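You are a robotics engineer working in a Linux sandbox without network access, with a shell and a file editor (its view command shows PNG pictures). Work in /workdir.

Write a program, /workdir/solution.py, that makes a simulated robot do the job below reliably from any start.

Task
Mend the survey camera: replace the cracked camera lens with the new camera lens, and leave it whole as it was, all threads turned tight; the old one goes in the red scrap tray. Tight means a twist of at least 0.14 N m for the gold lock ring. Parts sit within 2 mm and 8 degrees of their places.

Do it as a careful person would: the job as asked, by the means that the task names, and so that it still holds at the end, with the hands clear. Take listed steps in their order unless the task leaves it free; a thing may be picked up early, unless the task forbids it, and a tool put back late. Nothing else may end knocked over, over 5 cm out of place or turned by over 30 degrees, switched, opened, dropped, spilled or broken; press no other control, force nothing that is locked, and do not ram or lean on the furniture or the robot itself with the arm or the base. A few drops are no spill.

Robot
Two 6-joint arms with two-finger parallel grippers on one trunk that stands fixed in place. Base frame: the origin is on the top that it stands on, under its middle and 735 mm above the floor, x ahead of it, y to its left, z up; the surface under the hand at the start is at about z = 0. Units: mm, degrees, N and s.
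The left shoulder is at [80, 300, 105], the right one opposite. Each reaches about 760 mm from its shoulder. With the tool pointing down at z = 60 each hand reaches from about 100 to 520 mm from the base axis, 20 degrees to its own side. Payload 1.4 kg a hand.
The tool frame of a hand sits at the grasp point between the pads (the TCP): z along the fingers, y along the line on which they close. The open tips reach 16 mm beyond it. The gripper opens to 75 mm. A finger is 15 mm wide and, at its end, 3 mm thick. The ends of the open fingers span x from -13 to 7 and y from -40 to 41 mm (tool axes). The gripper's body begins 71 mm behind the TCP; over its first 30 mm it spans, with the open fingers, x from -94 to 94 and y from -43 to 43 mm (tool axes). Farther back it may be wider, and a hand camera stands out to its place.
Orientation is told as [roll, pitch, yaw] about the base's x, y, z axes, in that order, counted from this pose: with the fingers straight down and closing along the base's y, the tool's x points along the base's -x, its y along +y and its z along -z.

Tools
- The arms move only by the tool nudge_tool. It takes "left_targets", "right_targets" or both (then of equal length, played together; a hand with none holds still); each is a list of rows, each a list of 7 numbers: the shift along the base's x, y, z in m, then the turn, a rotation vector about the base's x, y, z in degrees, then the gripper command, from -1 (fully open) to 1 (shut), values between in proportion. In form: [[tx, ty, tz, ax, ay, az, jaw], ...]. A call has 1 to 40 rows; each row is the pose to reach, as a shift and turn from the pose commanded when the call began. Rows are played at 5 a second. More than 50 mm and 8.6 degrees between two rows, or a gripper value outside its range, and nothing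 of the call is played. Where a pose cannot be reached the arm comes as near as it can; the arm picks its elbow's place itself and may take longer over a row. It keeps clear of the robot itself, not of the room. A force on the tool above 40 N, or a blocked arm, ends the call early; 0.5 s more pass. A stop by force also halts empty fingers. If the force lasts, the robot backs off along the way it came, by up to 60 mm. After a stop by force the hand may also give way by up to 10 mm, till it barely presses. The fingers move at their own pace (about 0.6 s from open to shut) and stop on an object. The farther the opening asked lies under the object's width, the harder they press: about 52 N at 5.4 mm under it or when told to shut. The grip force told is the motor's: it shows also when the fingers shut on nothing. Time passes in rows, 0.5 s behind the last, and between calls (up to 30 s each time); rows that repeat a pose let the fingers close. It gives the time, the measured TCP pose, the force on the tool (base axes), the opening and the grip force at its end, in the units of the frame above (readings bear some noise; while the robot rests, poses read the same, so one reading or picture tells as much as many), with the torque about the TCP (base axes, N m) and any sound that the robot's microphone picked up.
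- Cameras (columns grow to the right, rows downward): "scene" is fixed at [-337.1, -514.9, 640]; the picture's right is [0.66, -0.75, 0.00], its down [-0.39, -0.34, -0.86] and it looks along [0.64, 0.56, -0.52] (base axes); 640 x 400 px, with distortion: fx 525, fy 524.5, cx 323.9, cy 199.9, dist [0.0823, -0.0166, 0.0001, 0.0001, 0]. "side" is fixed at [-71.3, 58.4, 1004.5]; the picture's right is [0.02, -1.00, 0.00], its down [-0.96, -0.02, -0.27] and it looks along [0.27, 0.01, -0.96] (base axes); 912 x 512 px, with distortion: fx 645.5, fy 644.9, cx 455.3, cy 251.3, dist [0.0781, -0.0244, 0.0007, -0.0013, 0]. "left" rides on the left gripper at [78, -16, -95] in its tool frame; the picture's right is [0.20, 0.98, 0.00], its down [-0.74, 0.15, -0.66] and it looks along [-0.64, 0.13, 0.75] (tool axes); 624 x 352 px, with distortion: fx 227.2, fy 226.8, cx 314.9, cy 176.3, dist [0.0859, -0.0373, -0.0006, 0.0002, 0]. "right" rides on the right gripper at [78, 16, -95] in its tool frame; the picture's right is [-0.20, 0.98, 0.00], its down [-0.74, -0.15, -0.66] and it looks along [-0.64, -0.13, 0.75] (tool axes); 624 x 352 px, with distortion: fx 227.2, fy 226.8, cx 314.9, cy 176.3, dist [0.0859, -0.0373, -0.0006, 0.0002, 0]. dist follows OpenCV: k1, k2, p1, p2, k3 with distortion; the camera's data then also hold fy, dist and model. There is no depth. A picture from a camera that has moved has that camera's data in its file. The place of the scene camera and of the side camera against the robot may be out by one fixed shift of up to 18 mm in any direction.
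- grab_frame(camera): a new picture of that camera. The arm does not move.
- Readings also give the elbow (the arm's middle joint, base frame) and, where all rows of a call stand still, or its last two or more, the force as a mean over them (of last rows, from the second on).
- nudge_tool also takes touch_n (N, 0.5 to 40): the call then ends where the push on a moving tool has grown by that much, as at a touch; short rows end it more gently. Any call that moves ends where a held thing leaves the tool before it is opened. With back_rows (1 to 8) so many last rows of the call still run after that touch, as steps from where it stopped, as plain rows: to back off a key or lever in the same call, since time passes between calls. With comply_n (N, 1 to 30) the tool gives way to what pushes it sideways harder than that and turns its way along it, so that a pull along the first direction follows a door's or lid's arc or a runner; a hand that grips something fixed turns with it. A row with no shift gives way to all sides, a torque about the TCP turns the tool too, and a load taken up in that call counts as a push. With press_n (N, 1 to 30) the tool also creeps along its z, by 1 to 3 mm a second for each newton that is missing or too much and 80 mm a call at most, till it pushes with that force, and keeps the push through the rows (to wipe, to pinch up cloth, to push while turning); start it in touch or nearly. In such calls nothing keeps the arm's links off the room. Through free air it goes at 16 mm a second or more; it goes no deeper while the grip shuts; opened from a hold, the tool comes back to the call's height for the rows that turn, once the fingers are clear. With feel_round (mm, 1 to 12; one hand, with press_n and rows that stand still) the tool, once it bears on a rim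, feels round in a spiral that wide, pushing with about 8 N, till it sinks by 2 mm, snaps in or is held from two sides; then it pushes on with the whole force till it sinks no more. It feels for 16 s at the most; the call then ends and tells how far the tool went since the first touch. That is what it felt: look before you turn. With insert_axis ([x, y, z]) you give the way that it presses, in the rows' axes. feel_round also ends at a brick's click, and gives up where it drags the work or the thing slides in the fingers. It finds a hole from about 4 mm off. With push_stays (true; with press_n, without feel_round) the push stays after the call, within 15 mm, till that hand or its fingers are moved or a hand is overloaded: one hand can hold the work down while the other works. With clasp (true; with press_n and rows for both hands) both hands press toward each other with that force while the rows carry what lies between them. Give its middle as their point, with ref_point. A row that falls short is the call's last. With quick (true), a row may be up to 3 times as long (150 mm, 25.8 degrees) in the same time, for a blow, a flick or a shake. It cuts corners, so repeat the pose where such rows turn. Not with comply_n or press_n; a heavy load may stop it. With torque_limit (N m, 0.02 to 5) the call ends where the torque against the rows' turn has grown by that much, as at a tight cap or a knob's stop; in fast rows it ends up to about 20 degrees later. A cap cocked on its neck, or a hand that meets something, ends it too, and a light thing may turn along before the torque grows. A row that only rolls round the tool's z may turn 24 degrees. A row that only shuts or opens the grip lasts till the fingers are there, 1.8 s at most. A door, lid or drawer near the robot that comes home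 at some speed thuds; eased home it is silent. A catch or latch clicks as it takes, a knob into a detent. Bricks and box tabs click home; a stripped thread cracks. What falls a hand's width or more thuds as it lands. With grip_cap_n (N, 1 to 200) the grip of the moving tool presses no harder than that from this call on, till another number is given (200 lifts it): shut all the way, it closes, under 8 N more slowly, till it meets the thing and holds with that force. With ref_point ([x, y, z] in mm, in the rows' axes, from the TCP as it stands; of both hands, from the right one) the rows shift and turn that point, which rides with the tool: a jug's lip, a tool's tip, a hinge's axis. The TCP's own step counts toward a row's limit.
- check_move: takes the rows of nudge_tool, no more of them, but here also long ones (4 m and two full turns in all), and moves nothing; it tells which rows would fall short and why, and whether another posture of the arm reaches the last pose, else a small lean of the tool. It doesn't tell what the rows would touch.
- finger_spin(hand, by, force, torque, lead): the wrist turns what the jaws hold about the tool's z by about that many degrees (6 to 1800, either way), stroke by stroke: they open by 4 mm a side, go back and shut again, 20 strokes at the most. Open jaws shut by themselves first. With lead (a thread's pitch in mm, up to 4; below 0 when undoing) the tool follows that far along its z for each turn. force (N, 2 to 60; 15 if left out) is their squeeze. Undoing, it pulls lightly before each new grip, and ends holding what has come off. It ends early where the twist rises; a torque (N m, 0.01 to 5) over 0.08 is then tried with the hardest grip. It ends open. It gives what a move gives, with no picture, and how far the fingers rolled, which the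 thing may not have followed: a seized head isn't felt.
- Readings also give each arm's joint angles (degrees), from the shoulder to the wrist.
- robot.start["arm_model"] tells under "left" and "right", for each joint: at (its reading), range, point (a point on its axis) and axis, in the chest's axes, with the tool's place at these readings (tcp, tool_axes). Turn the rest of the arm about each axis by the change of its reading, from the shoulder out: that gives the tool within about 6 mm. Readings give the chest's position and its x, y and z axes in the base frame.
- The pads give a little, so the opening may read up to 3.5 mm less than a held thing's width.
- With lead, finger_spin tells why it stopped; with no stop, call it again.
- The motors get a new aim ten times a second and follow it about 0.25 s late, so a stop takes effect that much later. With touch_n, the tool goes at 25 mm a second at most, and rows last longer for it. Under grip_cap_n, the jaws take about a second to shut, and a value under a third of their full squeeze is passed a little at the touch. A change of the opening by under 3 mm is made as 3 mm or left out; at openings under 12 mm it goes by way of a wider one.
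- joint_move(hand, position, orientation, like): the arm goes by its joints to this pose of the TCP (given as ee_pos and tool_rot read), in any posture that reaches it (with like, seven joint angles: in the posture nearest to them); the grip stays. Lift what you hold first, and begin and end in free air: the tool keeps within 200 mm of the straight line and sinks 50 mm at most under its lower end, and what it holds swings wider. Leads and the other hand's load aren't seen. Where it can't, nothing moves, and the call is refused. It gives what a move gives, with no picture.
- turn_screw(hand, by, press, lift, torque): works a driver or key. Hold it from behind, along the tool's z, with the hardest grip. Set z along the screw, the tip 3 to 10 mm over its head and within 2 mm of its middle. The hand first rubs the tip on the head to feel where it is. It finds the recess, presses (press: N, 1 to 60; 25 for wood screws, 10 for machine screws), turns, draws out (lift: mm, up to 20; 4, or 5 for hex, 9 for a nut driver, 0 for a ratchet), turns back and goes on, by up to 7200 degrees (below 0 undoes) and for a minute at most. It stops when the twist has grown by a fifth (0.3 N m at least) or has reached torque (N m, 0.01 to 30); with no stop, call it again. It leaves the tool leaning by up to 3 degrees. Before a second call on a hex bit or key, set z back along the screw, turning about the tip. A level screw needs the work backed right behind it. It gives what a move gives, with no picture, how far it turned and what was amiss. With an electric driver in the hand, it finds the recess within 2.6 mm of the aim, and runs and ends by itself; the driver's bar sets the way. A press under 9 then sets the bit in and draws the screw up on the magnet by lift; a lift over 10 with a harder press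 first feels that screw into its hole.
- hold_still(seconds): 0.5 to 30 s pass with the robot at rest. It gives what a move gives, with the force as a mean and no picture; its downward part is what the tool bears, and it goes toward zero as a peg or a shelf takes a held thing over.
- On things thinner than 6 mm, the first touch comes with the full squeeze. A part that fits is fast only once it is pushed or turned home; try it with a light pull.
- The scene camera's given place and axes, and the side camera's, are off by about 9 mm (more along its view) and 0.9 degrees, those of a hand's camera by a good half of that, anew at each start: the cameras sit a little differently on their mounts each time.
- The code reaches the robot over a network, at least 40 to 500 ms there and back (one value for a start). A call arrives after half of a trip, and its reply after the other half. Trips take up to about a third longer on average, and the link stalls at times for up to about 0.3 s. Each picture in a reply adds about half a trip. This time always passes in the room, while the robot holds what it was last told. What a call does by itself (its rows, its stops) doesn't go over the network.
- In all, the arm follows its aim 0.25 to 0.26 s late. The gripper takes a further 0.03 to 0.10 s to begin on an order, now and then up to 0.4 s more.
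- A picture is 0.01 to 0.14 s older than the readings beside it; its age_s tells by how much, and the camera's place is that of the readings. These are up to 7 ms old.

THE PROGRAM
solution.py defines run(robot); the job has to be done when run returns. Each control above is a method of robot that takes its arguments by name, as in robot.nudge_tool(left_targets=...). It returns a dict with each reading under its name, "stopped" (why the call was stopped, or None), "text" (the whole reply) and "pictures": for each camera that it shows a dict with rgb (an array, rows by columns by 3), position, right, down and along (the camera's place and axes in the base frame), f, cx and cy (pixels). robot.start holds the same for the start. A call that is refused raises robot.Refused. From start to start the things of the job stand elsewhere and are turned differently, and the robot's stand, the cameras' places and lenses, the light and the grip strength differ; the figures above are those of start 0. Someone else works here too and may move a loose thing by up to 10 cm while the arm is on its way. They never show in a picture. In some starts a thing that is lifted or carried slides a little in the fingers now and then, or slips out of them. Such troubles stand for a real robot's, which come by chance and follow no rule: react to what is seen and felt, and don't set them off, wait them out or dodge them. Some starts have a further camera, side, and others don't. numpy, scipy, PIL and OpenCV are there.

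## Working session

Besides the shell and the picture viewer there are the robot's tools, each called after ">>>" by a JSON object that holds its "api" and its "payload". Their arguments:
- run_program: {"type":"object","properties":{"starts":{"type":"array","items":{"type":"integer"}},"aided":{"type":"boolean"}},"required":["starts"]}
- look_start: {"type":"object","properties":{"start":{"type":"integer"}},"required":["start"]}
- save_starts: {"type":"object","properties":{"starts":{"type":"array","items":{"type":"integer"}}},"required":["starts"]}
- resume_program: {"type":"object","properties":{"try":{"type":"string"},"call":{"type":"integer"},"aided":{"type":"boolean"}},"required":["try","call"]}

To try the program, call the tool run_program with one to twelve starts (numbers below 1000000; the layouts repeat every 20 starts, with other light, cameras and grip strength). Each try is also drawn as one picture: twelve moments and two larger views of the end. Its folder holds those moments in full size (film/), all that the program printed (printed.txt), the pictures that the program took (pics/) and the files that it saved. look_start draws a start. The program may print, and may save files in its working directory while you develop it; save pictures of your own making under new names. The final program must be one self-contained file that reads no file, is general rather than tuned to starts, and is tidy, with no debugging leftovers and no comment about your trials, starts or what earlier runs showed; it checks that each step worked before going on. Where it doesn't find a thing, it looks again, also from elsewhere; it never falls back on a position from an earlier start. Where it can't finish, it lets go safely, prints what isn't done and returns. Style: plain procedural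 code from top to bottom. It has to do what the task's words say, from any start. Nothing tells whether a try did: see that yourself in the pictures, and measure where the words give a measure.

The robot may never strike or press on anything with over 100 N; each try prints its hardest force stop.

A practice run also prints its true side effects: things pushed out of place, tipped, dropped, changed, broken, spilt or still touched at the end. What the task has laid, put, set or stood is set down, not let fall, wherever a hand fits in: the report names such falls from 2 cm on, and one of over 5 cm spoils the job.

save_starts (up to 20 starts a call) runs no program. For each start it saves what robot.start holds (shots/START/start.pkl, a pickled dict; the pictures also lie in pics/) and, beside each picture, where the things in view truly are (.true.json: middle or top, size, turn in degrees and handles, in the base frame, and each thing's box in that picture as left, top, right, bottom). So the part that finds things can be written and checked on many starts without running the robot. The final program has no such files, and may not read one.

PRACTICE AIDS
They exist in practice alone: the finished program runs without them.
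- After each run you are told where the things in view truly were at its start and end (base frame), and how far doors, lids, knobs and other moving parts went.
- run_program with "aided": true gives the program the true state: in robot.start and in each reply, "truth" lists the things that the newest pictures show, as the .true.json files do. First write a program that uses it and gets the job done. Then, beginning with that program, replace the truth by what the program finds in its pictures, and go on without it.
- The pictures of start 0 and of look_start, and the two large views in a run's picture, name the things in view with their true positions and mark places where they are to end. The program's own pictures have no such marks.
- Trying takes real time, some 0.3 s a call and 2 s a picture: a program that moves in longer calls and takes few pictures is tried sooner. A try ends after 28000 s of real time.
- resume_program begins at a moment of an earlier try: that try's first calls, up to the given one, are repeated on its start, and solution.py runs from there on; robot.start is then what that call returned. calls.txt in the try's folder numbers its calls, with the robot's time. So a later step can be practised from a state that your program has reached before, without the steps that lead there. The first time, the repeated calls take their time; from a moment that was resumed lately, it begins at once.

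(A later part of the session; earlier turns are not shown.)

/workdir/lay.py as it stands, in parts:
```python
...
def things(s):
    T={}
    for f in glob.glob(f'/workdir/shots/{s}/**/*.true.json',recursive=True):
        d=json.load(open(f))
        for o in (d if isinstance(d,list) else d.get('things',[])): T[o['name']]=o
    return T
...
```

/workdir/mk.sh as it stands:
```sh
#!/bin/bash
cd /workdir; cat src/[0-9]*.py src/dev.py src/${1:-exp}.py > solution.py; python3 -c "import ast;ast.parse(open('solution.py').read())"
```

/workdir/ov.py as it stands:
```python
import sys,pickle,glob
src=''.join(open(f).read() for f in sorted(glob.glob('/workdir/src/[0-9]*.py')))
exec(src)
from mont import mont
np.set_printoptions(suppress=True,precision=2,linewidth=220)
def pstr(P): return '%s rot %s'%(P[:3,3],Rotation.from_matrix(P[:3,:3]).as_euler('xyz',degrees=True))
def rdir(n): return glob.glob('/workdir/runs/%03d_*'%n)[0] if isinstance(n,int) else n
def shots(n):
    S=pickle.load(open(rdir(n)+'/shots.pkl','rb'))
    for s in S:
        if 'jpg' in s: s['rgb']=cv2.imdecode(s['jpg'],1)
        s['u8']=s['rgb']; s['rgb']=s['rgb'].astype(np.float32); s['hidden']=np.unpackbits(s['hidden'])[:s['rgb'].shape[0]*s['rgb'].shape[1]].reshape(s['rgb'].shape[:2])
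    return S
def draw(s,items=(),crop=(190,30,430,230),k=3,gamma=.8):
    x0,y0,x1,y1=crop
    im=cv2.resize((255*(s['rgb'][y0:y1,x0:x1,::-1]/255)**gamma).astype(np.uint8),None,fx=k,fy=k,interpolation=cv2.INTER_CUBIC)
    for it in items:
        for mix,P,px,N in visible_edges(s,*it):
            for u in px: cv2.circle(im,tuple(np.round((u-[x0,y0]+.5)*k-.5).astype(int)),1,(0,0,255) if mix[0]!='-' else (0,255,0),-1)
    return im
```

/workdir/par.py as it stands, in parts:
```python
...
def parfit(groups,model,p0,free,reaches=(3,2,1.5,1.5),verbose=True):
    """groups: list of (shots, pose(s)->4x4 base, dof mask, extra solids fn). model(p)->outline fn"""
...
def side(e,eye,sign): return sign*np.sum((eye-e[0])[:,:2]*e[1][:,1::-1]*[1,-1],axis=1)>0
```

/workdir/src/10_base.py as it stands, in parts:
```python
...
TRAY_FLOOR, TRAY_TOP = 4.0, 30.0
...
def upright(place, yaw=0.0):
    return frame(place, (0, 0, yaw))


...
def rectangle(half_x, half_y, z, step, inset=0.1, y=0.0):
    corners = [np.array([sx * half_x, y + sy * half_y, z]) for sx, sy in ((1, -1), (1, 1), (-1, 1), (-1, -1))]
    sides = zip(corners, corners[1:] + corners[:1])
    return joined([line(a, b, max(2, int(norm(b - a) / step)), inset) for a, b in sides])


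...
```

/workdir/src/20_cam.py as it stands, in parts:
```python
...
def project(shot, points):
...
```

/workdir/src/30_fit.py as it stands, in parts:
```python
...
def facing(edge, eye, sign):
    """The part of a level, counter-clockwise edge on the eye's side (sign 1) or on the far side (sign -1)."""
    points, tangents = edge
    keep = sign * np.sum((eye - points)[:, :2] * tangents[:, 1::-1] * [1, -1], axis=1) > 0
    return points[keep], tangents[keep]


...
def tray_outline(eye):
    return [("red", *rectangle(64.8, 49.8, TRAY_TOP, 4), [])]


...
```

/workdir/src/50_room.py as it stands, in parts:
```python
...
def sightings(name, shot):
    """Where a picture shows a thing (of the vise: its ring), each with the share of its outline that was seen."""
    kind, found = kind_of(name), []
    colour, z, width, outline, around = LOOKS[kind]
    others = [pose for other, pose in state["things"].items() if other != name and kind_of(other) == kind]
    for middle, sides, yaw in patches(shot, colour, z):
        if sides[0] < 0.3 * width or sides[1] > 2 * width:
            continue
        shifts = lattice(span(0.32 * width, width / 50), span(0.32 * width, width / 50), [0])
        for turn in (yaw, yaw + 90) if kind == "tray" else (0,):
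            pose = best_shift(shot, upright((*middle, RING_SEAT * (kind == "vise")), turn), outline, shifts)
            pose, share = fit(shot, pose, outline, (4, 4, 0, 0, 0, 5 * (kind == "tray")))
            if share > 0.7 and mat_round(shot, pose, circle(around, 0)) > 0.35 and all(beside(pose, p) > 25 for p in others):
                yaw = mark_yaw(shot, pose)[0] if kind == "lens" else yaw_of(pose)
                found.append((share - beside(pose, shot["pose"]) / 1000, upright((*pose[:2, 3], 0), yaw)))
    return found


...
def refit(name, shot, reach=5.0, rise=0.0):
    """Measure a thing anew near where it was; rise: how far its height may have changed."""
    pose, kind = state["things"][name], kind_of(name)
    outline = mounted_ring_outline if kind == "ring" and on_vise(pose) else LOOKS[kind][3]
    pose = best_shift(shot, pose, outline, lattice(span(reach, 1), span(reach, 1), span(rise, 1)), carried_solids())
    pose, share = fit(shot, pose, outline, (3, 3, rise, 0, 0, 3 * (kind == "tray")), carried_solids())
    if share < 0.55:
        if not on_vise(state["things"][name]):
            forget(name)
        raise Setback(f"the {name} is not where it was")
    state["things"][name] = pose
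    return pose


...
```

```bash
cd /workdir; cat t9.py; ls runs | tail -30; cat par.py lay.py mont.py; nproc
```

```text
from ov import *
S=shots(15); st=pickle.load(open(rdir(15)+'/state.pkl','rb')); state.update(st)
for i in (3,4,5,25,26,27,28,29):
    s=S[i]; P=best_shift(s,upright((200,-135,0),86),tray_outline,lattice(span(10,1),span(10,1),[0])); P,sh=fit(s,P,tray_outline,(3,3,0,0,0,3)); print(i,pstr(P),sh,[(round(a,2),pstr(b)) for a,b in sightings('tray',s)])
for r in sorted(glob.glob('runs/014_*')):
    S=shots(r); state['things']={}
    print(r,[[(round(a,2),*b[:2,3].astype(int).tolist(),int(wrap(yaw_of(b)))) for s in S for a,b in sightings(n,s)] for n in ('tray','new lens')])
003_start0
004_start10
005_start0
006_start0
007_start0
008_start0
009_start0
010_start0
011_start0
012_start0
013_start0
014_start1
014_start11
014_start12
014_start13
014_start2
014_start3
014_start4
014_start5
014_start6
014_start7
014_start8
014_start9
015_start0
from ov import *
def parfit(groups,model,p0,free,reaches=(3,2,1.5,1.5),verbose=True):
    """groups: list of (shots, pose(s)->4x4 base, dof mask, extra solids fn). model(p)->outline fn"""
    names=list(free); p=dict(p0); X=[np.zeros(6) for g in groups]
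    for reach in reaches:
        obs=[]
        for gi,(S,base,mask,kw) in enumerate(groups):
            for s in S:
                P=base(s)@frame(X[gi][:3],X[gi][3:]); eye=apply(inv(P),s['pose'][:3,3])
                full=model(p,eye,**kw)
                for ei,(mix,pts,tan,own,sel) in enumerate(full):
                    idx=np.nonzero(sel)[0]
                    if not len(idx): continue
                    v=visible_edges(s,P,lambda e:[(mix,pts[idx],tan[idx],own)])
                    if not v: continue
                    _,q,px,N=v[0]; ii=[idx[np.argmin(norm(pts[idx]-a,axis=1))] for a in q]
                    o,st=nearest_edges(channel(s,mix),px,N,reach)
                    obs.append((gi,s,ei,np.array(ii),px+N*o[:,None],N,np.clip((st-2)/5,0,1),eye))
        def unpack(x):
            q=dict(p); q.update(zip(names,x)); k=len(names); Y=[]
            for g in groups:
                m=np.array(g[2],bool); y=np.zeros(6); y[m]=x[k:k+m.sum()]; k+=m.sum(); Y.append(y)
            return q,Y
        def f(x,parts=False):
            q,Y=unpack(x); out=[]; cache={}
            for gi,s,ei,ii,h,N,w,eye in obs:
                if id(s)+gi not in cache: cache[id(s)+gi]=(model(q,eye,**groups[gi][3]),groups[gi][1](s)@frame(Y[gi][:3],Y[gi][3:]))
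                M,P=cache[id(s)+gi]
                out.append(w*np.sum((project(s,apply(P,M[ei][1][ii]))-h)*N,1))
            return out if parts else np.hstack(out)
        x0=np.r_[[p[n] for n in names],np.hstack([X[i][np.array(g[2],bool)] for i,g in enumerate(groups)])]
        r=least_squares(f,x0,loss='cauchy',f_scale=.3,max_nfev=12); p,X=unpack(r.x)
    print({k:round(float(v),2) for k,v in p.items()})
    R=f(r.x,True)
    for gi,g in enumerate(groups):
        print('group',gi,pstr(g[1](g[0][0])@frame(X[gi][:3],X[gi][3:])),X[gi])
        for ei in sorted({o[2] for o in obs}):
            k=[i for i,o in enumerate(obs) if o[0]==gi and o[2]==ei]
            if not k: continue
            w=np.hstack([obs[i][6] for i in k]); rr=np.hstack([R[i] for i in k]); ok=w>.5
            if ok.any(): print('   edge',ei,'n',len(w),'strong %.2f'%ok.mean(),'med %.2f'%np.median(rr[ok]/w[ok]),'mad %.2f'%np.median(np.abs(rr[ok]/w[ok])),'inl %.2f'%np.mean(ok&(np.abs(rr)<.8*w)))
    return p,X
def side(e,eye,sign): return sign*np.sum((eye-e[0])[:,:2]*e[1][:,1::-1]*[1,-1],axis=1)>0
import json,glob,numpy as np,cv2
from mont import mont
def things(s):
    T={}
    for f in glob.glob(f'/workdir/shots/{s}/**/*.true.json',recursive=True):
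        d=json.load(open(f))
        for o in (d if isinstance(d,list) else d.get('things',[])): T[o['name']]=o
    return T
if __name__=='__main__':
  ims=[]
  for s in range(20):
    T=things(s)
    im=np.full((270,340,3),255,np.uint8)
    def P(x,y): return (int(170-y*.3),int(250-x*.3))
    for y in (300,-300): cv2.circle(im,P(60,y),18,(0,0,0),1); cv2.circle(im,P(60,y),int(400*.3),(220,220,220),1)
    for n,o in T.items():
        if 'centre' not in o: continue
        c=o['centre']; a=np.radians(o['yaw']); R=np.array([[np.cos(a),-np.sin(a)],[np.sin(a),np.cos(a)]])
        pts=[P(*(np.array(c[:2])+R@(np.array(o['size'][:2])/2*k))) for k in ((1,1),(1,-1),(-1,-1),(-1,1))]
        col={'new camera lens':(255,0,0),'red scrap tray':(0,0,255),'gold lock ring':(0,160,200),'leaflet':(0,150,0)}.get(n,(120,120,120))
        cv2.polylines(im,[np.array(pts)],True,col,2 if n=='new camera lens' else 1)
    r=T['gold lock ring']['centre']
    cv2.rectangle(im,P(r[0]-60,r[1]-100),P(r[0]+60,r[1]+100),(0,0,0),1)
    cv2.putText(im,str(s),(5,20),0,.6,(0,0,0),1)
    ims.append(im)
    if s>10: print(s,r[:2],T.get('new camera lens',{}).get('centre'),T.get('new camera lens',{}).get('tilt'),T.get('leaflet',{}).get('centre'),T.get('leaflet',{}).get('yaw'))
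  mont(ims,'v/a.png',5)
import sys,pickle,cv2,numpy as np
def mont(ims,out,cols=3,tags=None,scale=1):
    ims=[cv2.resize(i,None,fx=scale,fy=scale,interpolation=cv2.INTER_CUBIC if scale>1 else cv2.INTER_AREA) if scale!=1 else i.copy() for i in ims]
    H=max(i.shape[0] for i in ims); W=max(i.shape[1] for i in ims)
    o=np.zeros((H*((len(ims)+cols-1)//cols),W*cols,3),np.uint8)
    for k,i in enumerate(ims):
        if tags: cv2.putText(i,str(tags[k]),(4,16),0,.55,(0,255,255),1,cv2.LINE_AA)
        o[k//cols*H:k//cols*H+i.shape[0],k%cols*W:k%cols*W+i.shape[1]]=i
    cv2.imwrite(out,o)
def pic(e): return list(e['reply']['pictures'].values())[0]
if __name__=='__main__':
    L=pickle.load(open(sys.argv[1]+'/log.pkl','rb'))
    idx=eval(sys.argv[2]) if len(sys.argv)>2 else range(len(L))
    sc=float(sys.argv[3]) if len(sys.argv)>3 else 1
    cols=int(sys.argv[4]) if len(sys.argv)>4 else 3
    mont([pic(L[i])['rgb'][...,::-1].copy() for i in idx],'v/a.png',cols,[f"{i} {L[i]['tag']}" for i in idx],sc)
2
```

```bash
cd /workdir; cat > t10.py <<'E'
from ov import *
S=shots(15)
ims=[]
for i in (25,27,28):
    s=S[i]; 
    tr=[o for o in s['truth'] if 'tray' in o['name']]
    print(i,tr, pstr(s['things']['tray']))
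    P=s['things']['tray']
    c=project(s,P[:3,3]).astype(int)
    ims.append(draw(s,[(P,tray_outline)],(112,0,512,300),2))
cv2.imwrite('v/a.png',np.vstack([np.hstack(ims[:2]),np.hstack([ims[2],ims[2]*0])]))
E
python3 t10.py
```

```text
25 [{'name': 'red scrap tray', 'centre': [200.0, -135.0, 15.0], 'size': [130.0, 100.0, 30.0], 'yaw': -94.0, 'tilt': 0, 'foot_top_z': [0.0, 30.0]}] [ 200.05 -134.43    0.  ] rot [ 0.    0.   86.06]
27 [{'name': 'red scrap tray', 'centre': [200.0, -135.0, 15.0], 'size': [130.0, 100.0, 30.0], 'yaw': -94.0, 'tilt': 0, 'foot_top_z': [0.0, 30.0]}] [ 199.92 -133.5     0.  ] rot [ 0.    0.   86.28]
28 [{'name': 'red scrap tray', 'centre': [200.0, -135.0, 15.0], 'size': [130.0, 100.0, 30.0], 'yaw': -94.0, 'tilt': 0, 'foot_top_z': [0.0, 30.0]}] [ 200.11 -136.05    0.  ] rot [ 0.    0.   86.33]
```

View /workdir/v/a.png

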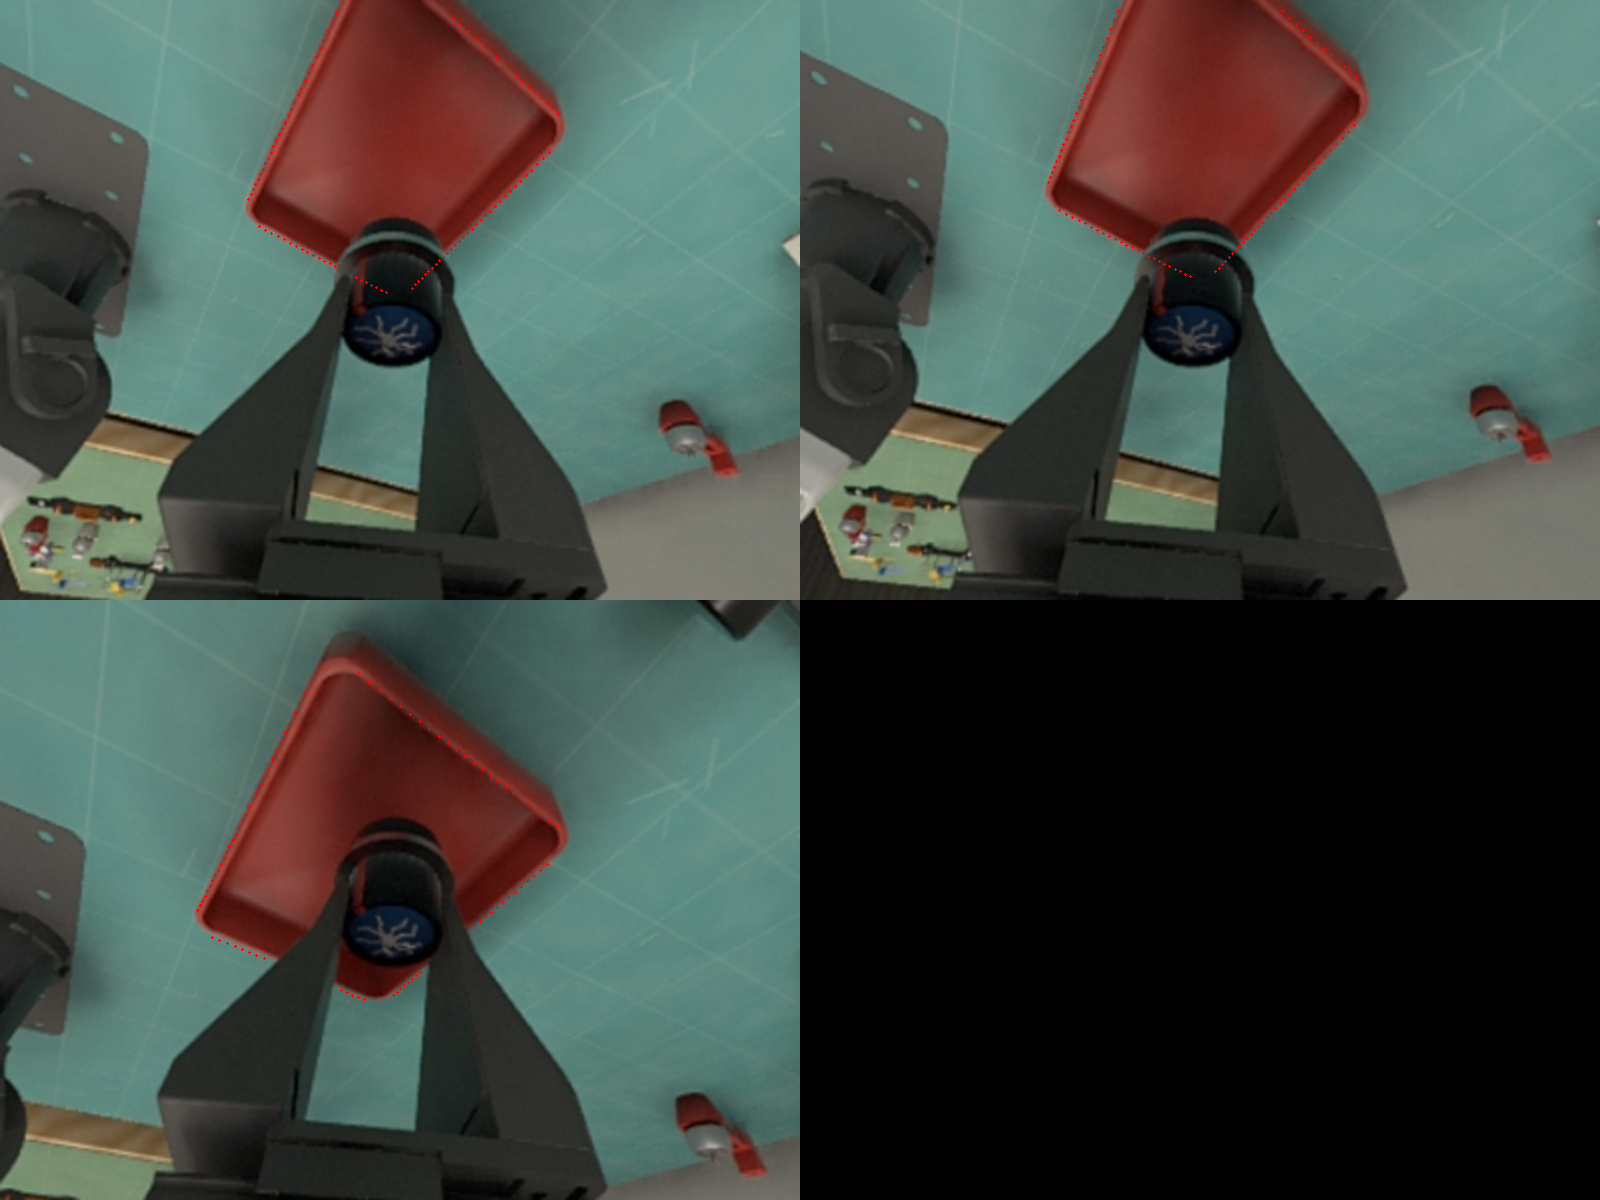

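```bash
cd /workdir; cat > t10.py <<'E'
from par import *
import lay
S=shots(15)
G=[]
def model(p,eye):
    top=rectangle(p['a'],p['b'],30,4,0.12); foot=rectangle(p['c'],p['d'],p['z'],4,0.12)
    return [('red',*top,[],side(top,eye,-1)),('red',*foot,[],side(foot,eye,1))]
G.append(([S[i] for i in (3,4,5,28,29)],lambda s:upright((200,-135,0),86),(1,1,0,0,0,1),{}))
for r in sorted(glob.glob('runs/014_*'))[:8]:
    n=int(r.split('start')[1]); o=lay.things(n)['red scrap tray']; P=upright((*o['centre'][:2],0),o['yaw'])
    SS=[s for s in shots(r)[:6] if s['sure'] and s['hand']=='right']
    G.append((SS,lambda s,P=P:P,(1,1,0,0,0,1),{}))
parfit(G,model,dict(a=64.8,b=49.8,c=64,d=49,z=0.5),'abcd')
E
python3 t10.py
```

```text
Traceback (most recent call last):
  File "/workdir/t10.py", line 13, in <module>
    parfit(G,model,dict(a=64.8,b=49.8,c=64,d=49,z=0.5),'abcd')
    ~~~~~~^^^^^^^^^^^^^^^^^^^^^^^^^^^^^^^^^^^^^^^^^^^^^^^^^^^^
  File "/workdir/par.py", line 32, in parfit
    r=least_squares(f,x0,loss='cauchy',f_scale=.3,max_nfev=12); p,X=unpack(r.x)
  File "/workdir/par.py", line 29, in f
    out.append(w*np.sum((project(s,apply(P,M[ei][1][ii]))-h)*N,1))
                                           ~~~~~~~~^^^^
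IndexError: index 110 is out of bounds for axis 0 with size 110
```

```bash
cd /workdir; sed -i "s/top=rectangle(p\['a'\],p\['b'\],30,4,0.12); foot=.*/rc=lambda a,b,z:(rectangle(65,50,0,4,0.12)[0]*[a\/65,b\/50,1]+[0,0,z],rectangle(65,50,0,4,0.12)[1]); top=rc(p['a'],p['b'],30); foot=rc(p['c'],p['d'],p['z'])/" t10.py; python3 t10.py
```

```text
{'a': 64.73, 'b': 49.61, 'c': 63.21, 'd': 49.33, 'z': 0.5}
group 0 [ 199.89 -134.21    0.  ] rot [ 0.    0.   85.92] [ 0.78  0.16  0.    0.    0.   -0.08]
   edge 0 n 269 strong 1.00 med -0.01 mad 0.23 inl 1.00
   edge 1 n 106 strong 0.90 med -0.12 mad 0.18 inl 0.85
group 1 [ 251.53 -186.2     0.  ] rot [  0.     0.   -94.03] [ 1.09  1.61  0.    0.    0.   -0.03]
   edge 0 n 96 strong 0.52 med -0.07 mad 0.11 inl 0.52
   edge 1 n 35 strong 0.69 med -0.27 mad 0.27 inl 0.69
group 2 [ 246.56 -131.77    0.  ] rot [  0.     0.   -94.34] [-2.98 -3.65  0.    0.    0.   -0.34]
   edge 0 n 68 strong 0.37 med 0.05 mad 0.10 inl 0.37
   edge 1 n 69 strong 0.78 med 0.12 mad 0.66 inl 0.48
group 3 [299.3  -84.36   0.  ] rot [  0.     0.   -94.05] [-0.59 -0.74  0.    0.    0.   -0.05]
   edge 0 n 56 strong 1.00 med 0.14 mad 0.14 inl 1.00
   edge 1 n 57 strong 0.93 med 0.81 mad 0.81 inl 0.46
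group 4 [ 351.04 -233.17    0.  ] rot [  0.     0.   -94.09] [-1.9   0.91  0.    0.    0.   -0.09]
   edge 0 n 132 strong 0.56 med -0.04 mad 0.10 inl 0.55
   edge 1 n 64 strong 0.03 med 0.14 mad 0.33 inl 0.03
group 5 [ 353.96 -236.59    0.  ] rot [  0.     0.   -94.06] [ 1.31  4.07  0.    0.    0.   -0.06]
   edge 0 n 140 strong 1.00 med 0.04 mad 0.12 inl 1.00
   edge 1 n 64 strong 0.89 med 1.01 mad 1.01 inl 0.12
group 6 [ 253.36 -132.64    0.  ] rot [  0.     0.   -93.99] [-2.59  3.19  0.    0.    0.    0.01]
   edge 0 n 57 strong 1.00 med 0.12 mad 0.14 inl 1.00
   edge 1 n 25 strong 1.00 med 0.25 mad 0.25 inl 1.00
group 7 [ 301.19 -234.82    0.  ] rot [  0.     0.   -93.98] [-0.26  1.18  0.    0.    0.    0.02]
   edge 0 n 134 strong 0.59 med -0.00 mad 0.13 inl 0.58
   edge 1 n 49 strong 0.35 med 0.02 mad 0.09 inl 0.35
group 8 [ 202.92 -235.74    0.  ] rot [  0.   0. -94.] [ 0.53  2.97  0.    0.    0.   -0.  ]
   edge 0 n 115 strong 1.00 med 0.05 mad 0.15 inl 1.00
```

```bash
cd /workdir; python3 - <<'E'
import re
p='src/30_fit.py'; s=open(p).read()
s=s.replace('''    return [("red", *rectangle(64.8, 49.8, TRAY_TOP, 4), [])]''','''    return [("red", *facing(rectangle(64.7, 49.6, TRAY_TOP, 4, 0.12), eye, -1), []),
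            ("red", *facing(rectangle(63.8, 49.3, 0.5, 10, 0.12), eye, 1), [])]''')
open(p,'w').write(s)
p='src/50_room.py'; s=open(p).read()
s=s.replace("if share > 0.7 and mat_round","if share > 0.65 and mat_round").replace("if share < 0.55:","if share < 0.45:")
open(p,'w').write(s)
E
python3 t9.py; ./mk.sh
```

```text
3 [ 190. -145.    0.] rot [ 0.  0. 86.] 0.0 []
4 [ 200.15 -134.54    0.  ] rot [ 0.    0.   86.15] 0.9240506329113924 [(np.float64(0.83), '[ 200.15 -134.53    0.  ] rot [ 0.    0.   86.15]'), (np.float64(0.63), '[ 186.19 -118.48    0.  ] rot [  0.     0.   176.04]')]
5 [ 200.  -134.4    0. ] rot [ 0.    0.   85.93] 1.0 [(np.float64(0.92), '[ 199.98 -134.4     0.  ] rot [ 0.    0.   85.92]')]
25 [ 200.07 -134.38    0.  ] rot [ 0.    0.   85.84] 0.7647058823529411 [(np.float64(0.64), '[ 200.08 -134.39    0.  ] rot [ 0.    0.   85.83]')]
26 [ 199.94 -133.91    0.  ] rot [ 0.    0.   85.83] 0.9066666666666666 [(np.float64(0.79), '[ 199.94 -133.93    0.  ] rot [ 0.    0.   85.84]')]
27 [ 200.05 -134.29    0.  ] rot [ 0.    0.   85.61] 0.7611940298507462 [(np.float64(0.64), '[ 200.05 -134.3     0.  ] rot [ 0.    0.   85.59]')]
28 [ 199.75 -134.64    0.  ] rot [ 0.    0.   85.83] 1.0 [(np.float64(0.88), '[ 199.75 -134.63    0.  ] rot [ 0.    0.   85.84]')]
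29 [ 199.82 -134.68    0.  ] rot [ 0.    0.   85.97] 1.0 [(np.float64(0.89), '[ 199.82 -134.68    0.  ] rot [ 0.    0.   85.97]')]
runs/014_start1 [[(np.float64(0.3), 256, -155, 84), (np.float64(0.26), 270, -173, 175), (np.float64(0.75), 255, -186, 85), (np.float64(0.67), 241, -170, 175), (np.float64(0.78), 255, -185, 85), (np.float64(0.73), 255, -186, 86)], [(np.float64(0.88), 241, 196, -90), (np.float64(0.73), 241, 196, -90), (np.float64(0.75), 241, 196, -92)]]
runs/014_start11 [[(np.float64(0.38), 262, -85, 172), (np.float64(0.65), 244, -131, 86), (np.float64(0.63), 230, -115, 176), (np.float64(0.7), 243, -129, 86), (np.float64(0.63), 244, -131, 86)], [(np.float64(0.76), 261, 426, -167), (np.float64(0.75), 261, 426, 47)]]
runs/014_start12 [[(np.float64(0.62), 299, -84, 85), (np.float64(0.58), 285, -68, 175), (np.float64(0.62), 299, -82, 85), (np.float64(0.48), 285, -68, 175), (np.float64(0.67), 298, -82, 86)], [(np.float64(0.86), 247, 207, -147), (np.float64(0.79), 246, 207, -147), (np.float64(0.78), 246, 207, -147)]]
runs/014_start13 [[(np.float64(0.7), 343, -232, 85), (np.float64(0.69), 343, -233, 85), (np.float64(0.69), 343, -232, 85), (np.float64(0.74), 343, -232, 85)], [(np.float64(0.82), 291, 217, 74), (np.float64(0.61), 291, 217, 75), (np.float64(0.66), 291, 217, 75), (np.float64(0.75), 291, 217, 75)]]
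runs/014_start2 [[(np.float64(0.71), 353, -236, 85), (np.float64(0.74), 354, -236, 85), (np.float64(0.49), 337, -250, 175), (np.float64(0.59), 354, -236, 85), (np.float64(0.76), 354, -236, 85)], [(np.float64(0.63), 364, 115, 160), (np.float64(0.63), 365, 114, -105), (np.float64(0.55), 364, 114, -108), (np.float64(0.6), 364, 114, -107)]]
runs/014_start3 [[(np.float64(0.47), 252, -136, 85), (np.float64(0.74), 253, -132, 85), (np.float64(0.68), 239, -116, 175), (np.float64(0.79), 253, -131, 85), (np.float64(0.63), 253, -132, 86), (np.float64(0.45), 269, -119, 176)], [(np.float64(0.77), 114, 146, 110), (np.float64(0.7), 114, 146, 110), (np.float64(0.33), 114, 147, 112)]]
runs/014_start4 [[(np.float64(0.88), 295, -234, 86), (np.float64(0.57), 279, -248, 175), (np.float64(0.8), 295, -234, 85), (np.float64(0.65), 296, -234, 86), (np.float64(0.52), 281, -218, 176), (np.float64(0.81), 296, -234, 85)], [(np.float64(0.73), 233, 47, -30), (np.float64(0.58), 233, 47, -30), (np.float64(0.5), 233, 48, -33)]]
runs/014_start5 [[(np.float64(0.84), 187, -249, 175), (np.float64(0.98), 203, -235, -94), (np.float64(0.95), 202, -235, 85), (np.float64(0.73), 186, -249, 175), (np.float64(0.86), 202, -235, 86), (np.float64(0.81), 202, -235, 85)], [(np.float64(0.81), 221, 157, 141), (np.float64(0.75), 221, 157, 139)]]
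runs/014_start6 [[(np.float64(0.12), 251, -288, 88), (np.float64(0.87), 251, -283, 85), (np.float64(0.84), 251, -283, 85), (np.float64(0.92), 251, -283, 85), (np.float64(0.9), 251, -283, 85)], [(np.float64(0.74), 318, 101, 17), (np.float64(0.57), 317, 101, 18), (np.float64(0.54), 318, 100, 18)]]
runs/014_start7 [[(np.float64(0.24), 193, -112, 85), (np.float64(0.23), 207, -127, 175), (np.float64(0.79), 193, -135, 86), (np.float64(0.64), 193, -135, 86), (np.float64(0.59), 193, -135, 85)], [(np.float64(0.98), 198, 227, -164), (np.float64(0.94), 198, 227, -163), (np.float64(0.71), 198, 227, -162), (np.float64(0.69), 198, 227, -161)]]
runs/014_start8 [[(np.float64(0.73), 357, -236, 86), (np.float64(0.5), 341, -251, 175), (np.float64(0.73), 357, -237, -94), (np.float64(0.65), 357, -237, 85), (np.float64(0.49), 343, -220, 175), (np.float64(0.61), 357, -237, 86)], [(np.float64(0.9), 276, 196, -28), (np.float64(0.76), 276, 196, -27), (np.float64(0.73), 276, 196, -29), (np.float64(0.74), 276, 196, -29)]]
runs/014_start9 [[(np.float64(0.32), 189, -178, 85), (np.float64(0.3), 203, -194, 175), (np.float64(0.92), 189, -181, 86), (np.float64(0.72), 189, -181, 86), (np.float64(0.48), 189, -181, 85), (np.float64(0.49), 173, -165, 176)], [(np.float64(0.75), 255, 280, 26), (np.float64(0.81), 255, 280, 25), (np.float64(0.83), 255, 280, 24), (np.float64(0.91), 255, 280, 24)]]
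```

>>> {"api": "run_program", "payload": {"starts": [1,2,3,4,5,6], "aided": true}}

```text
start 1: the program ran to its end; ended at 772 s after 397 calls; force stops 0; side effects: none; picture: runs/016_start1/film.png
truly, at the start (base frame, mm): new camera lens middle [236.0, 198.0, 20.0], turned -1.0 degrees; gold lock ring middle [280.0, 50.0, 79.0], turned -90.0 degrees; cracked camera lens middle [280.0, 50.0, 83.0], turned -90.0 degrees; optic scrap top [250.0, -185.0, 4.0], turned -94.0 degrees; leaflet middle [490.0, 147.0, 133.0], turned -87.0 degrees; red scrap tray middle [250.0, -185.0, 15.0], turned -94.0 degrees; red motor arm middle [620.0, -270.0, 25.0], turned 170.0 degrees; black cell carrier middle [520.0, -470.0, 49.0], turned -100.0 degrees
truly, at the end (base frame, mm): new camera lens middle [280.0, 50.0, 83.0], turned -92.0 degrees; gold lock ring middle [280.0, 50.0, 79.0], turned 174.0 degrees; cracked camera lens middle [258.0, -165.0, 24.0], turned -110.0 degrees; optic scrap top [250.0, -185.0, 4.0], turned -94.0 degrees; red scrap tray middle [250.0, -185.0, 15.0], turned -94.0 degrees; black cell carrier middle [520.0, -470.0, 49.0], turned -100.0 degrees; leaflet middle [490.0, 147.0, 133.0], turned -87.0 degrees; red motor arm middle [620.0, -270.0, 25.0], turned 170.0 degrees
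1083.965999105081
calls 397 looks 58 real 309 cpu 13 clock 772.0 setbacks 2

start 2: the program ran to its end; ended at 743 s after 379 calls; force stops 0; side effects: none; picture: runs/016_start2/film.png
truly, at the start (base frame, mm): new camera lens middle [360.0, 117.0, 20.0], turned -19.0 degrees; gold lock ring middle [380.0, 0.0, 79.0], turned -90.0 degrees; cracked camera lens middle [380.0, 0.0, 83.0], turned -90.0 degrees; optic scrap top [350.0, -235.0, 4.0], turned -94.0 degrees; red scrap tray middle [350.0, -235.0, 15.0], turned -94.0 degrees; red motor arm middle [720.0, -320.0, 25.0], turned 170.0 degrees; black cell carrier middle [620.0, -520.0, 49.0], turned -100.0 degrees; leaflet middle [614.0, 3.0, 133.0], turned -96.0 degrees
truly, at the end (base frame, mm): new camera lens middle [380.0, 0.0, 83.0], turned -90.0 degrees; gold lock ring middle [380.0, 0.0, 79.0], turned -25.0 degrees; cracked camera lens middle [355.0, -237.0, 24.0], turned -121.0 degrees; optic scrap top [350.0, -235.0, 4.0], turned -94.0 degrees; red scrap tray middle [350.0, -235.0, 15.0], turned -94.0 degrees; black cell carrier middle [620.0, -520.0, 49.0], turned -100.0 degrees
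1082.279697343185
calls 379 looks 58 real 287 cpu 11 clock 742.6 setbacks 1

start 3: the program ran to its end; ended at 614 s after 377 calls; force stops 0; side effects: none; picture: runs/016_start3/film.png
truly, at the start (base frame, mm): new camera lens middle [111.0, 144.0, 20.0], turned -161.0 degrees; gold lock ring middle [280.0, 100.0, 79.0], turned -90.0 degrees; cracked camera lens middle [280.0, 100.0, 83.0], turned -90.0 degrees; optic scrap top [250.0, -135.0, 4.0], turned -94.0 degrees; black cell carrier middle [520.0, -420.0, 49.0], turned -100.0 degrees; red motor arm middle [620.0, -220.0, 25.0], turned 170.0 degrees; red scrap tray middle [250.0, -135.0, 15.0], turned -94.0 degrees; leaflet middle [580.0, 92.0, 133.0], turned -86.0 degrees
truly, at the end (base frame, mm): new camera lens middle [280.0, 100.0, 83.0], turned -89.0 degrees; gold lock ring middle [280.0, 100.0, 79.0], turned 98.0 degrees; cracked camera lens middle [253.0, -114.0, 24.0], turned -110.0 degrees; optic scrap top [250.0, -135.0, 4.0], turned -94.0 degrees; black cell carrier middle [520.0, -420.0, 49.0], turned -100.0 degrees; red scrap tray middle [250.0, -135.0, 15.0], turned -94.0 degrees; red motor arm middle [620.0, -220.0, 25.0], turned 170.0 degrees
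1082.2128442023566
calls 377 looks 52 real 254 cpu 11 clock 614.1 setbacks 0

start 4: the program ran to its end; ended at 570 s after 403 calls; force stops 0; side effects: none; picture: runs/016_start4/film.png
truly, at the start (base frame, mm): new camera lens middle [238.0, 47.0, 20.0], turned 61.0 degrees; gold lock ring middle [330.0, 0.0, 79.0], turned -90.0 degrees; cracked camera lens middle [330.0, 0.0, 83.0], turned -90.0 degrees; optic scrap top [300.0, -235.0, 4.0], turned -94.0 degrees; red scrap tray middle [300.0, -235.0, 15.0], turned -94.0 degrees; red motor arm middle [670.0, -320.0, 25.0], turned 170.0 degrees; black cell carrier middle [570.0, -520.0, 49.0], turned -100.0 degrees; leaflet middle [588.0, -41.0, 133.0], turned -106.0 degrees
truly, at the end (base frame, mm): new camera lens middle [238.0, 47.0, 20.0], turned 61.0 degrees; gold lock ring middle [121.0, 41.0, 7.0], turned 145.0 degrees; cracked camera lens middle [330.0, 0.0, 83.0], turned -90.0 degrees; optic scrap top [300.0, -235.0, 4.0], turned -94.0 degrees; leaflet middle [588.0, -41.0, 133.0], turned -106.0 degrees; red scrap tray middle [300.0, -235.0, 15.0], turned -94.0 degrees
Traceback (most recent call last):
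  File "solution.py", line 1403, in devrun
    try: f(Proxy(robot))
         ~^^^^^^^^^^^^^^
  File "solution.py", line 1319, in job
    bring("old lens", tray_places)
    ~~~~~^^^^^^^^^^^^^^^^^^^^^^^^^
  File "solution.py", line 1361, in g
    try: r=f(*a,**k)
           ~^^^^^^^^
  File "solution.py", line 1210, in bring
    raise Failed(f"the {name} could not be brought to its place")
<run_path>.Failed: the old lens could not be brought to its place

calls 403 looks 64 real 226 cpu 20 clock 569.8 setbacks 15

start 5: the program ran to its end; ended at 653 s after 399 calls; force stops 0; side effects: none; picture: runs/016_start5/film.png
truly, at the start (base frame, mm): new camera lens middle [219.0, 158.0, 20.0], turned -130.0 degrees; gold lock ring middle [230.0, 0.0, 79.0], turned -90.0 degrees; cracked camera lens middle [230.0, 0.0, 83.0], turned -90.0 degrees; optic scrap top [200.0, -235.0, 4.0], turned -94.0 degrees; red motor arm middle [570.0, -320.0, 25.0], turned 170.0 degrees; red scrap tray middle [200.0, -235.0, 15.0], turned -94.0 degrees; black cell carrier middle [470.0, -520.0, 49.0], turned -100.0 degrees; leaflet middle [452.0, 8.0, 133.0], turned -94.0 degrees
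truly, at the end (base frame, mm): new camera lens middle [230.0, 0.0, 83.0], turned -91.0 degrees; gold lock ring middle [230.0, 0.0, 79.0], turned 138.0 degrees; cracked camera lens middle [210.0, -215.0, 24.0], turned -140.0 degrees; optic scrap top [200.0, -235.0, 4.0], turned -94.0 degrees; red scrap tray middle [200.0, -235.0, 15.0], turned -94.0 degrees; black cell carrier middle [470.0, -520.0, 49.0], turned -100.0 degrees; red motor arm middle [570.0, -320.0, 25.0], turned 170.0 degrees
1104.9359904978776
calls 399 looks 55 real 266 cpu 12 clock 653.3 setbacks 1

start 6: the program ran to its end; ended at 680 s after 434 calls; force stops 0; side effects: optic lens is still touched; picture: runs/016_start6/film.png
truly, at the start (base frame, mm): new camera lens middle [316.0, 100.0, 20.0], turned 109.0 degrees; gold lock ring middle [280.0, -50.0, 79.0], turned -90.0 degrees; cracked camera lens middle [280.0, -50.0, 83.0], turned -90.0 degrees; optic scrap top [250.0, -285.0, 4.0], turned -94.0 degrees; red scrap tray middle [250.0, -285.0, 15.0], turned -94.0 degrees; red motor arm middle [620.0, -370.0, 25.0], turned 170.0 degrees; leaflet middle [555.0, 64.0, 133.0], turned -84.0 degrees; black cell carrier middle [520.0, -570.0, 49.0], turned -100.0 degrees
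truly, at the end (base frame, mm): new camera lens middle [283.0, -53.0, 117.0], turned -87.0 degrees; gold lock ring middle [400.0, -219.0, 7.0], turned 59.0 degrees; cracked camera lens middle [258.0, -285.0, 24.0], turned -130.0 degrees; optic scrap top [250.0, -285.0, 4.0], turned -94.0 degrees; red scrap tray middle [250.0, -285.0, 15.0], turned -94.0 degrees; leaflet middle [555.0, 64.0, 133.0], turned -84.0 degrees
Traceback (most recent call last):
  File "solution.py", line 1403, in devrun
    try: f(Proxy(robot))
         ~^^^^^^^^^^^^^^
  File "solution.py", line 1320, in job
    bring("new lens", lambda: vise_place(LENS_SEAT), yaw_of(state["things"]["vise"]) + 180)
    ~~~~~^^^^^^^^^^^^^^^^^^^^^^^^^^^^^^^^^^^^^^^^^^^^^^^^^^^^^^^^^^^^^^^^^^^^^^^^^^^^^^^^^^
  File "solution.py", line 1361, in g
    try: r=f(*a,**k)
           ~^^^^^^^^
  File "solution.py", line 1210, in bring
    raise Failed(f"the {name} could not be brought to its place")
<run_path>.Failed: the new lens could not be brought to its place

calls 434 looks 59 real 287 cpu 13 clock 680.2 setbacks 14
```

```bash
cd /workdir; for s in 1 2 5; do echo == $s; grep -E "EXC|UNSURE|!!" -B2 runs/016_start$s/log.txt | grep -v "torque grew" | cut -c1-260 | grep -E "EXC|UNSURE|!!" ; done; echo; grep -v "\.move" runs/016_start4/log.txt | sed -n '/bring old/,$p' | head -50 | cut -c1-250
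```

```text
== 1
 129     EXC refit Setback('the ring is not where it was') share 0.42
 183     EXC refit Setback('the old lens is not where it was') share 0.42
== 2
 194     EXC refit Setback('the new lens is not where it was') share 0.39
== 5
 135     EXC refit Setback('the ring is not where it was') share 0.41
 198   !! check_move right hand would fall short: row 5 (row 5: the arm would meet the robot's body; short by 3.0 mm and 0.0 degrees; another posture of the arm reaches the last pose)

 163 bring old lens tray_places
 163   plan_carry old lens ([ 299.12 -234.3     4.  ], [ 308.1  -234.93    4.  ], [ 290.14 -233.67    4.  ], [ 297.58 -256.25    4.  ], [ 306.56 -256.88    4.  ]) None -> ((1, 2, 4), <[ 308.1 -234.9    4. ] y149.9 t0.0>, True)
 163   park left
 167   take old lens (1, 2, 4)
 170     look 22 right sure <[325.7  -1.5 140.1] y40.8 t15.7> jump (0.41, 0.15) F [-3.2 -3.9 -0.9] gap 49.9 gold[121, 41, 7] y145 t0 crack[330, 0, 83] y-90 t0 new[238, 47, 20] y61 t0
 170     refit old lens shot 4 3 -> <[330.2   1.7  62.3] y179.9 t0.0> share 0.70
 170     mark_yaw shot <[330.2   1.7  62.3] y179.9 t0.0> -> (179.59, 63.15)
 175     look 23 right sure <[329.2  -0.3 100.2] y39.8 t15.6> jump (1.29, 0.11) F [3.9 3.8 1.2] gap 49.9 gold[121, 41, 7] y145 t0 crack[330, 0, 83] y-90 t0 new[238, 47, 20] y61 t0
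 175     refit old lens shot 3 3 -> <[329.4   0.7  63.7] y179.9 t0.0> share 0.56
 175     mark_yaw shot <[329.4   0.7  63.7] y179.9 t0.0> -> (178.88, 52.48)
 179     look 24 right sure <[327.8  -0.5 104.1] y39.8 t16.2> jump (0.86, 0.17) F [ 0.8  3.3 -0.6] gap 28.6 gold[121, 41, 7] y145 t0 crack[330, 0, 83] y-90 t1 new[238, 47, 20] y61 t0
 179     EXC refit Setback('the old lens is not where it was') share 0.33
 179   recover
 183     slide right <[327.9  -0.7 124.1] y39.8 t16.3> 7 20 -> True
 183   plan_carry old lens ([ 299.12 -234.3     4.  ], [ 308.1  -234.93    4.  ], [ 290.14 -233.67    4.  ], [ 297.58 -256.25    4.  ], [ 306.56 -256.88    4.  ]) None -> ((1, 2, 4), <[ 308.1 -234.9    4. ] y149.9 t0.0>, True)
 185   take old lens (1, 2, 4)
 187     look 25 right sure <[328.   -0.2 143.3] y39.9 t16.6> jump (0.84, 0.27) F [-3.6 -4.1 -2.5] gap 49.4 gold[121, 41, 7] y145 t0 crack[330, 0, 83] y-90 t0 new[238, 47, 20] y61 t0
 187     refit old lens shot 4 3 -> <[329.5   1.2  62.8] y179.9 t0.0> share 0.79
 187     mark_yaw shot <[329.5   1.2  62.8] y179.9 t0.0> -> (179.55, 73.75)
 192     look 26 right sure <[327.5  -1.4 101.8] y40.2 t15.8> jump (0.66, 0.21) F [3.2 4.1 1.6] gap 49.4 gold[121, 41, 7] y145 t0 crack[330, 0, 83] y-90 t0 new[238, 47, 20] y61 t0
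 192     refit old lens shot 3 3 -> <[328.7   0.5  63.9] y179.9 t0.0> share 0.54
 192     mark_yaw shot <[328.7   0.5  63.9] y179.9 t0.0> -> (539.06, 54.13)
 197     look 27 right sure <[328.3   0.  106.9] y40.2 t16.5> jump (0.76, 0.11) F [-1.8 -1.8  0.6] gap 28.6 gold[121, 41, 7] y145 t0 crack[330, 0, 83] y-89 t0 new[238, 47, 20] y61 t0
 197     EXC refit Setback('the old lens is not where it was') share 0.41
 197   recover
 201     slide right <[328.3  -0.1 127.1] y40.2 t16.5> 7 20 -> True
 201   plan_carry old lens ([ 299.12 -234.3     4.  ], [ 308.1  -234.93    4.  ], [ 290.14 -233.67    4.  ], [ 297.58 -256.25    4.  ], [ 306.56 -256.88    4.  ]) None -> ((1, 2, 4), <[ 308.1 -234.9    4. ] y149.9 t0.0>, True)
 203   take old lens (1, 2, 4)
 205     look 28 right sure <[327.3  -0.7 140.3] y40.1 t16.2> jump (0.97, 0.15) F [-3.4 -3.9 -1.5] gap 49.7 gold[121, 41, 7] y145 t0 crack[330, 0, 83] y-89 t0 new[238, 47, 20] y61 t0
 205     refit old lens shot 4 3 -> <[329.7   1.2  62.6] y179.9 t0.0> share 0.74
 205     mark_yaw shot <[329.7   1.2  62.6] y179.9 t0.0> -> (179.45, 66.14)
 209     look 29 right sure <[328.5   0.4 101.7] y40.1 t16.0> jump (0.86, 0.11) F [4.1 2.9 1.1] gap 49.7 gold[121, 41, 7] y145 t0 crack[330, 0, 83] y-89 t0 new[238, 47, 20] y61 t0
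 209     refit old lens shot 3 3 -> <[329.1   0.7  63.7] y179.9 t0.0> share 0.68
 209     mark_yaw shot <[329.1   0.7  63.7] y179.9 t0.0> -> (539.10, 61.38)
 214     look 30 right sure <[328.3   0.1 106. ] y40.0 t16.7> jump (0.93, 0.16) F [-2.9 -3.   0. ] gap 28.6 gold[121, 41, 7] y145 t0 crack[330, 0, 83] y-90 t0 new[238, 47, 20] y61 t0
 214     EXC refit Setback('the old lens is not where it was') share 0.34
 214   recover
 218     slide right <[328.4   0.1 125.9] y40.0 t16.7> 7 20 -> True
 218   plan_carry old lens ([ 299.12 -234.3     4.  ], [ 308.1  -234.93    4.  ], [ 290.14 -233.67    4.  ], [ 297.58 -256.25    4.  ], [ 306.56 -256.88    4.  ]) None -> ((1, 2, 4), <[ 308.1 -234.9    4. ] y149.9 t0.0>, True)
 220   take old lens (1, 2, 4)
 222     look 31 right sure <[327.6  -1.2 140.3] y39.8 t15.9> jump (0.58, 0.26) F [-3.3 -3.9 -2.3] gap 49.7 gold[121, 41, 7] y145 t0 crack[330, 0, 83] y-90 t0 new[238, 47, 20] y61 t0
 222     refit old lens shot 4 3 -> <[329.8   1.3  62.5] y179.9 t0.0> share 0.71
 222     mark_yaw shot <[329.8   1.3  62.5] y179.9 t0.0> -> (179.37, 58.50)
 227     look 32 right sure <[326.8  -2.1 102.2] y39.7 t15.5> jump (0.79, 0.15) F [3.1 3.8 0.4] gap 49.7 gold[121, 41, 7] y145 t0 crack[330, 0, 83] y-90 t0 new[238, 47, 20] y61 t0
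 227     refit old lens shot 3 3 -> <[329.    0.8  63.7] y179.9 t0.0> share 0.52
 227     mark_yaw shot <[329.    0.8  63.7] y179.9 t0.0> -> (179.33, 45.11)
 230     look 33 right sure <[328.3  -0.1 105. ] y40.0 t16.2> jump (0.85, 0.10) F [2.8 3.4 1.5] gap 28.6 gold[121, 41, 7] y145 t0 crack[330, 0, 83] y-89 t0 new[238, 47, 20] y61 t0
 230     EXC refit Setback('the old lens is not where it was') share 0.36
 230   recover
 234     slide right <[327.7   0.4 125.1] y40.1 t16.3> 7 20 -> True
```

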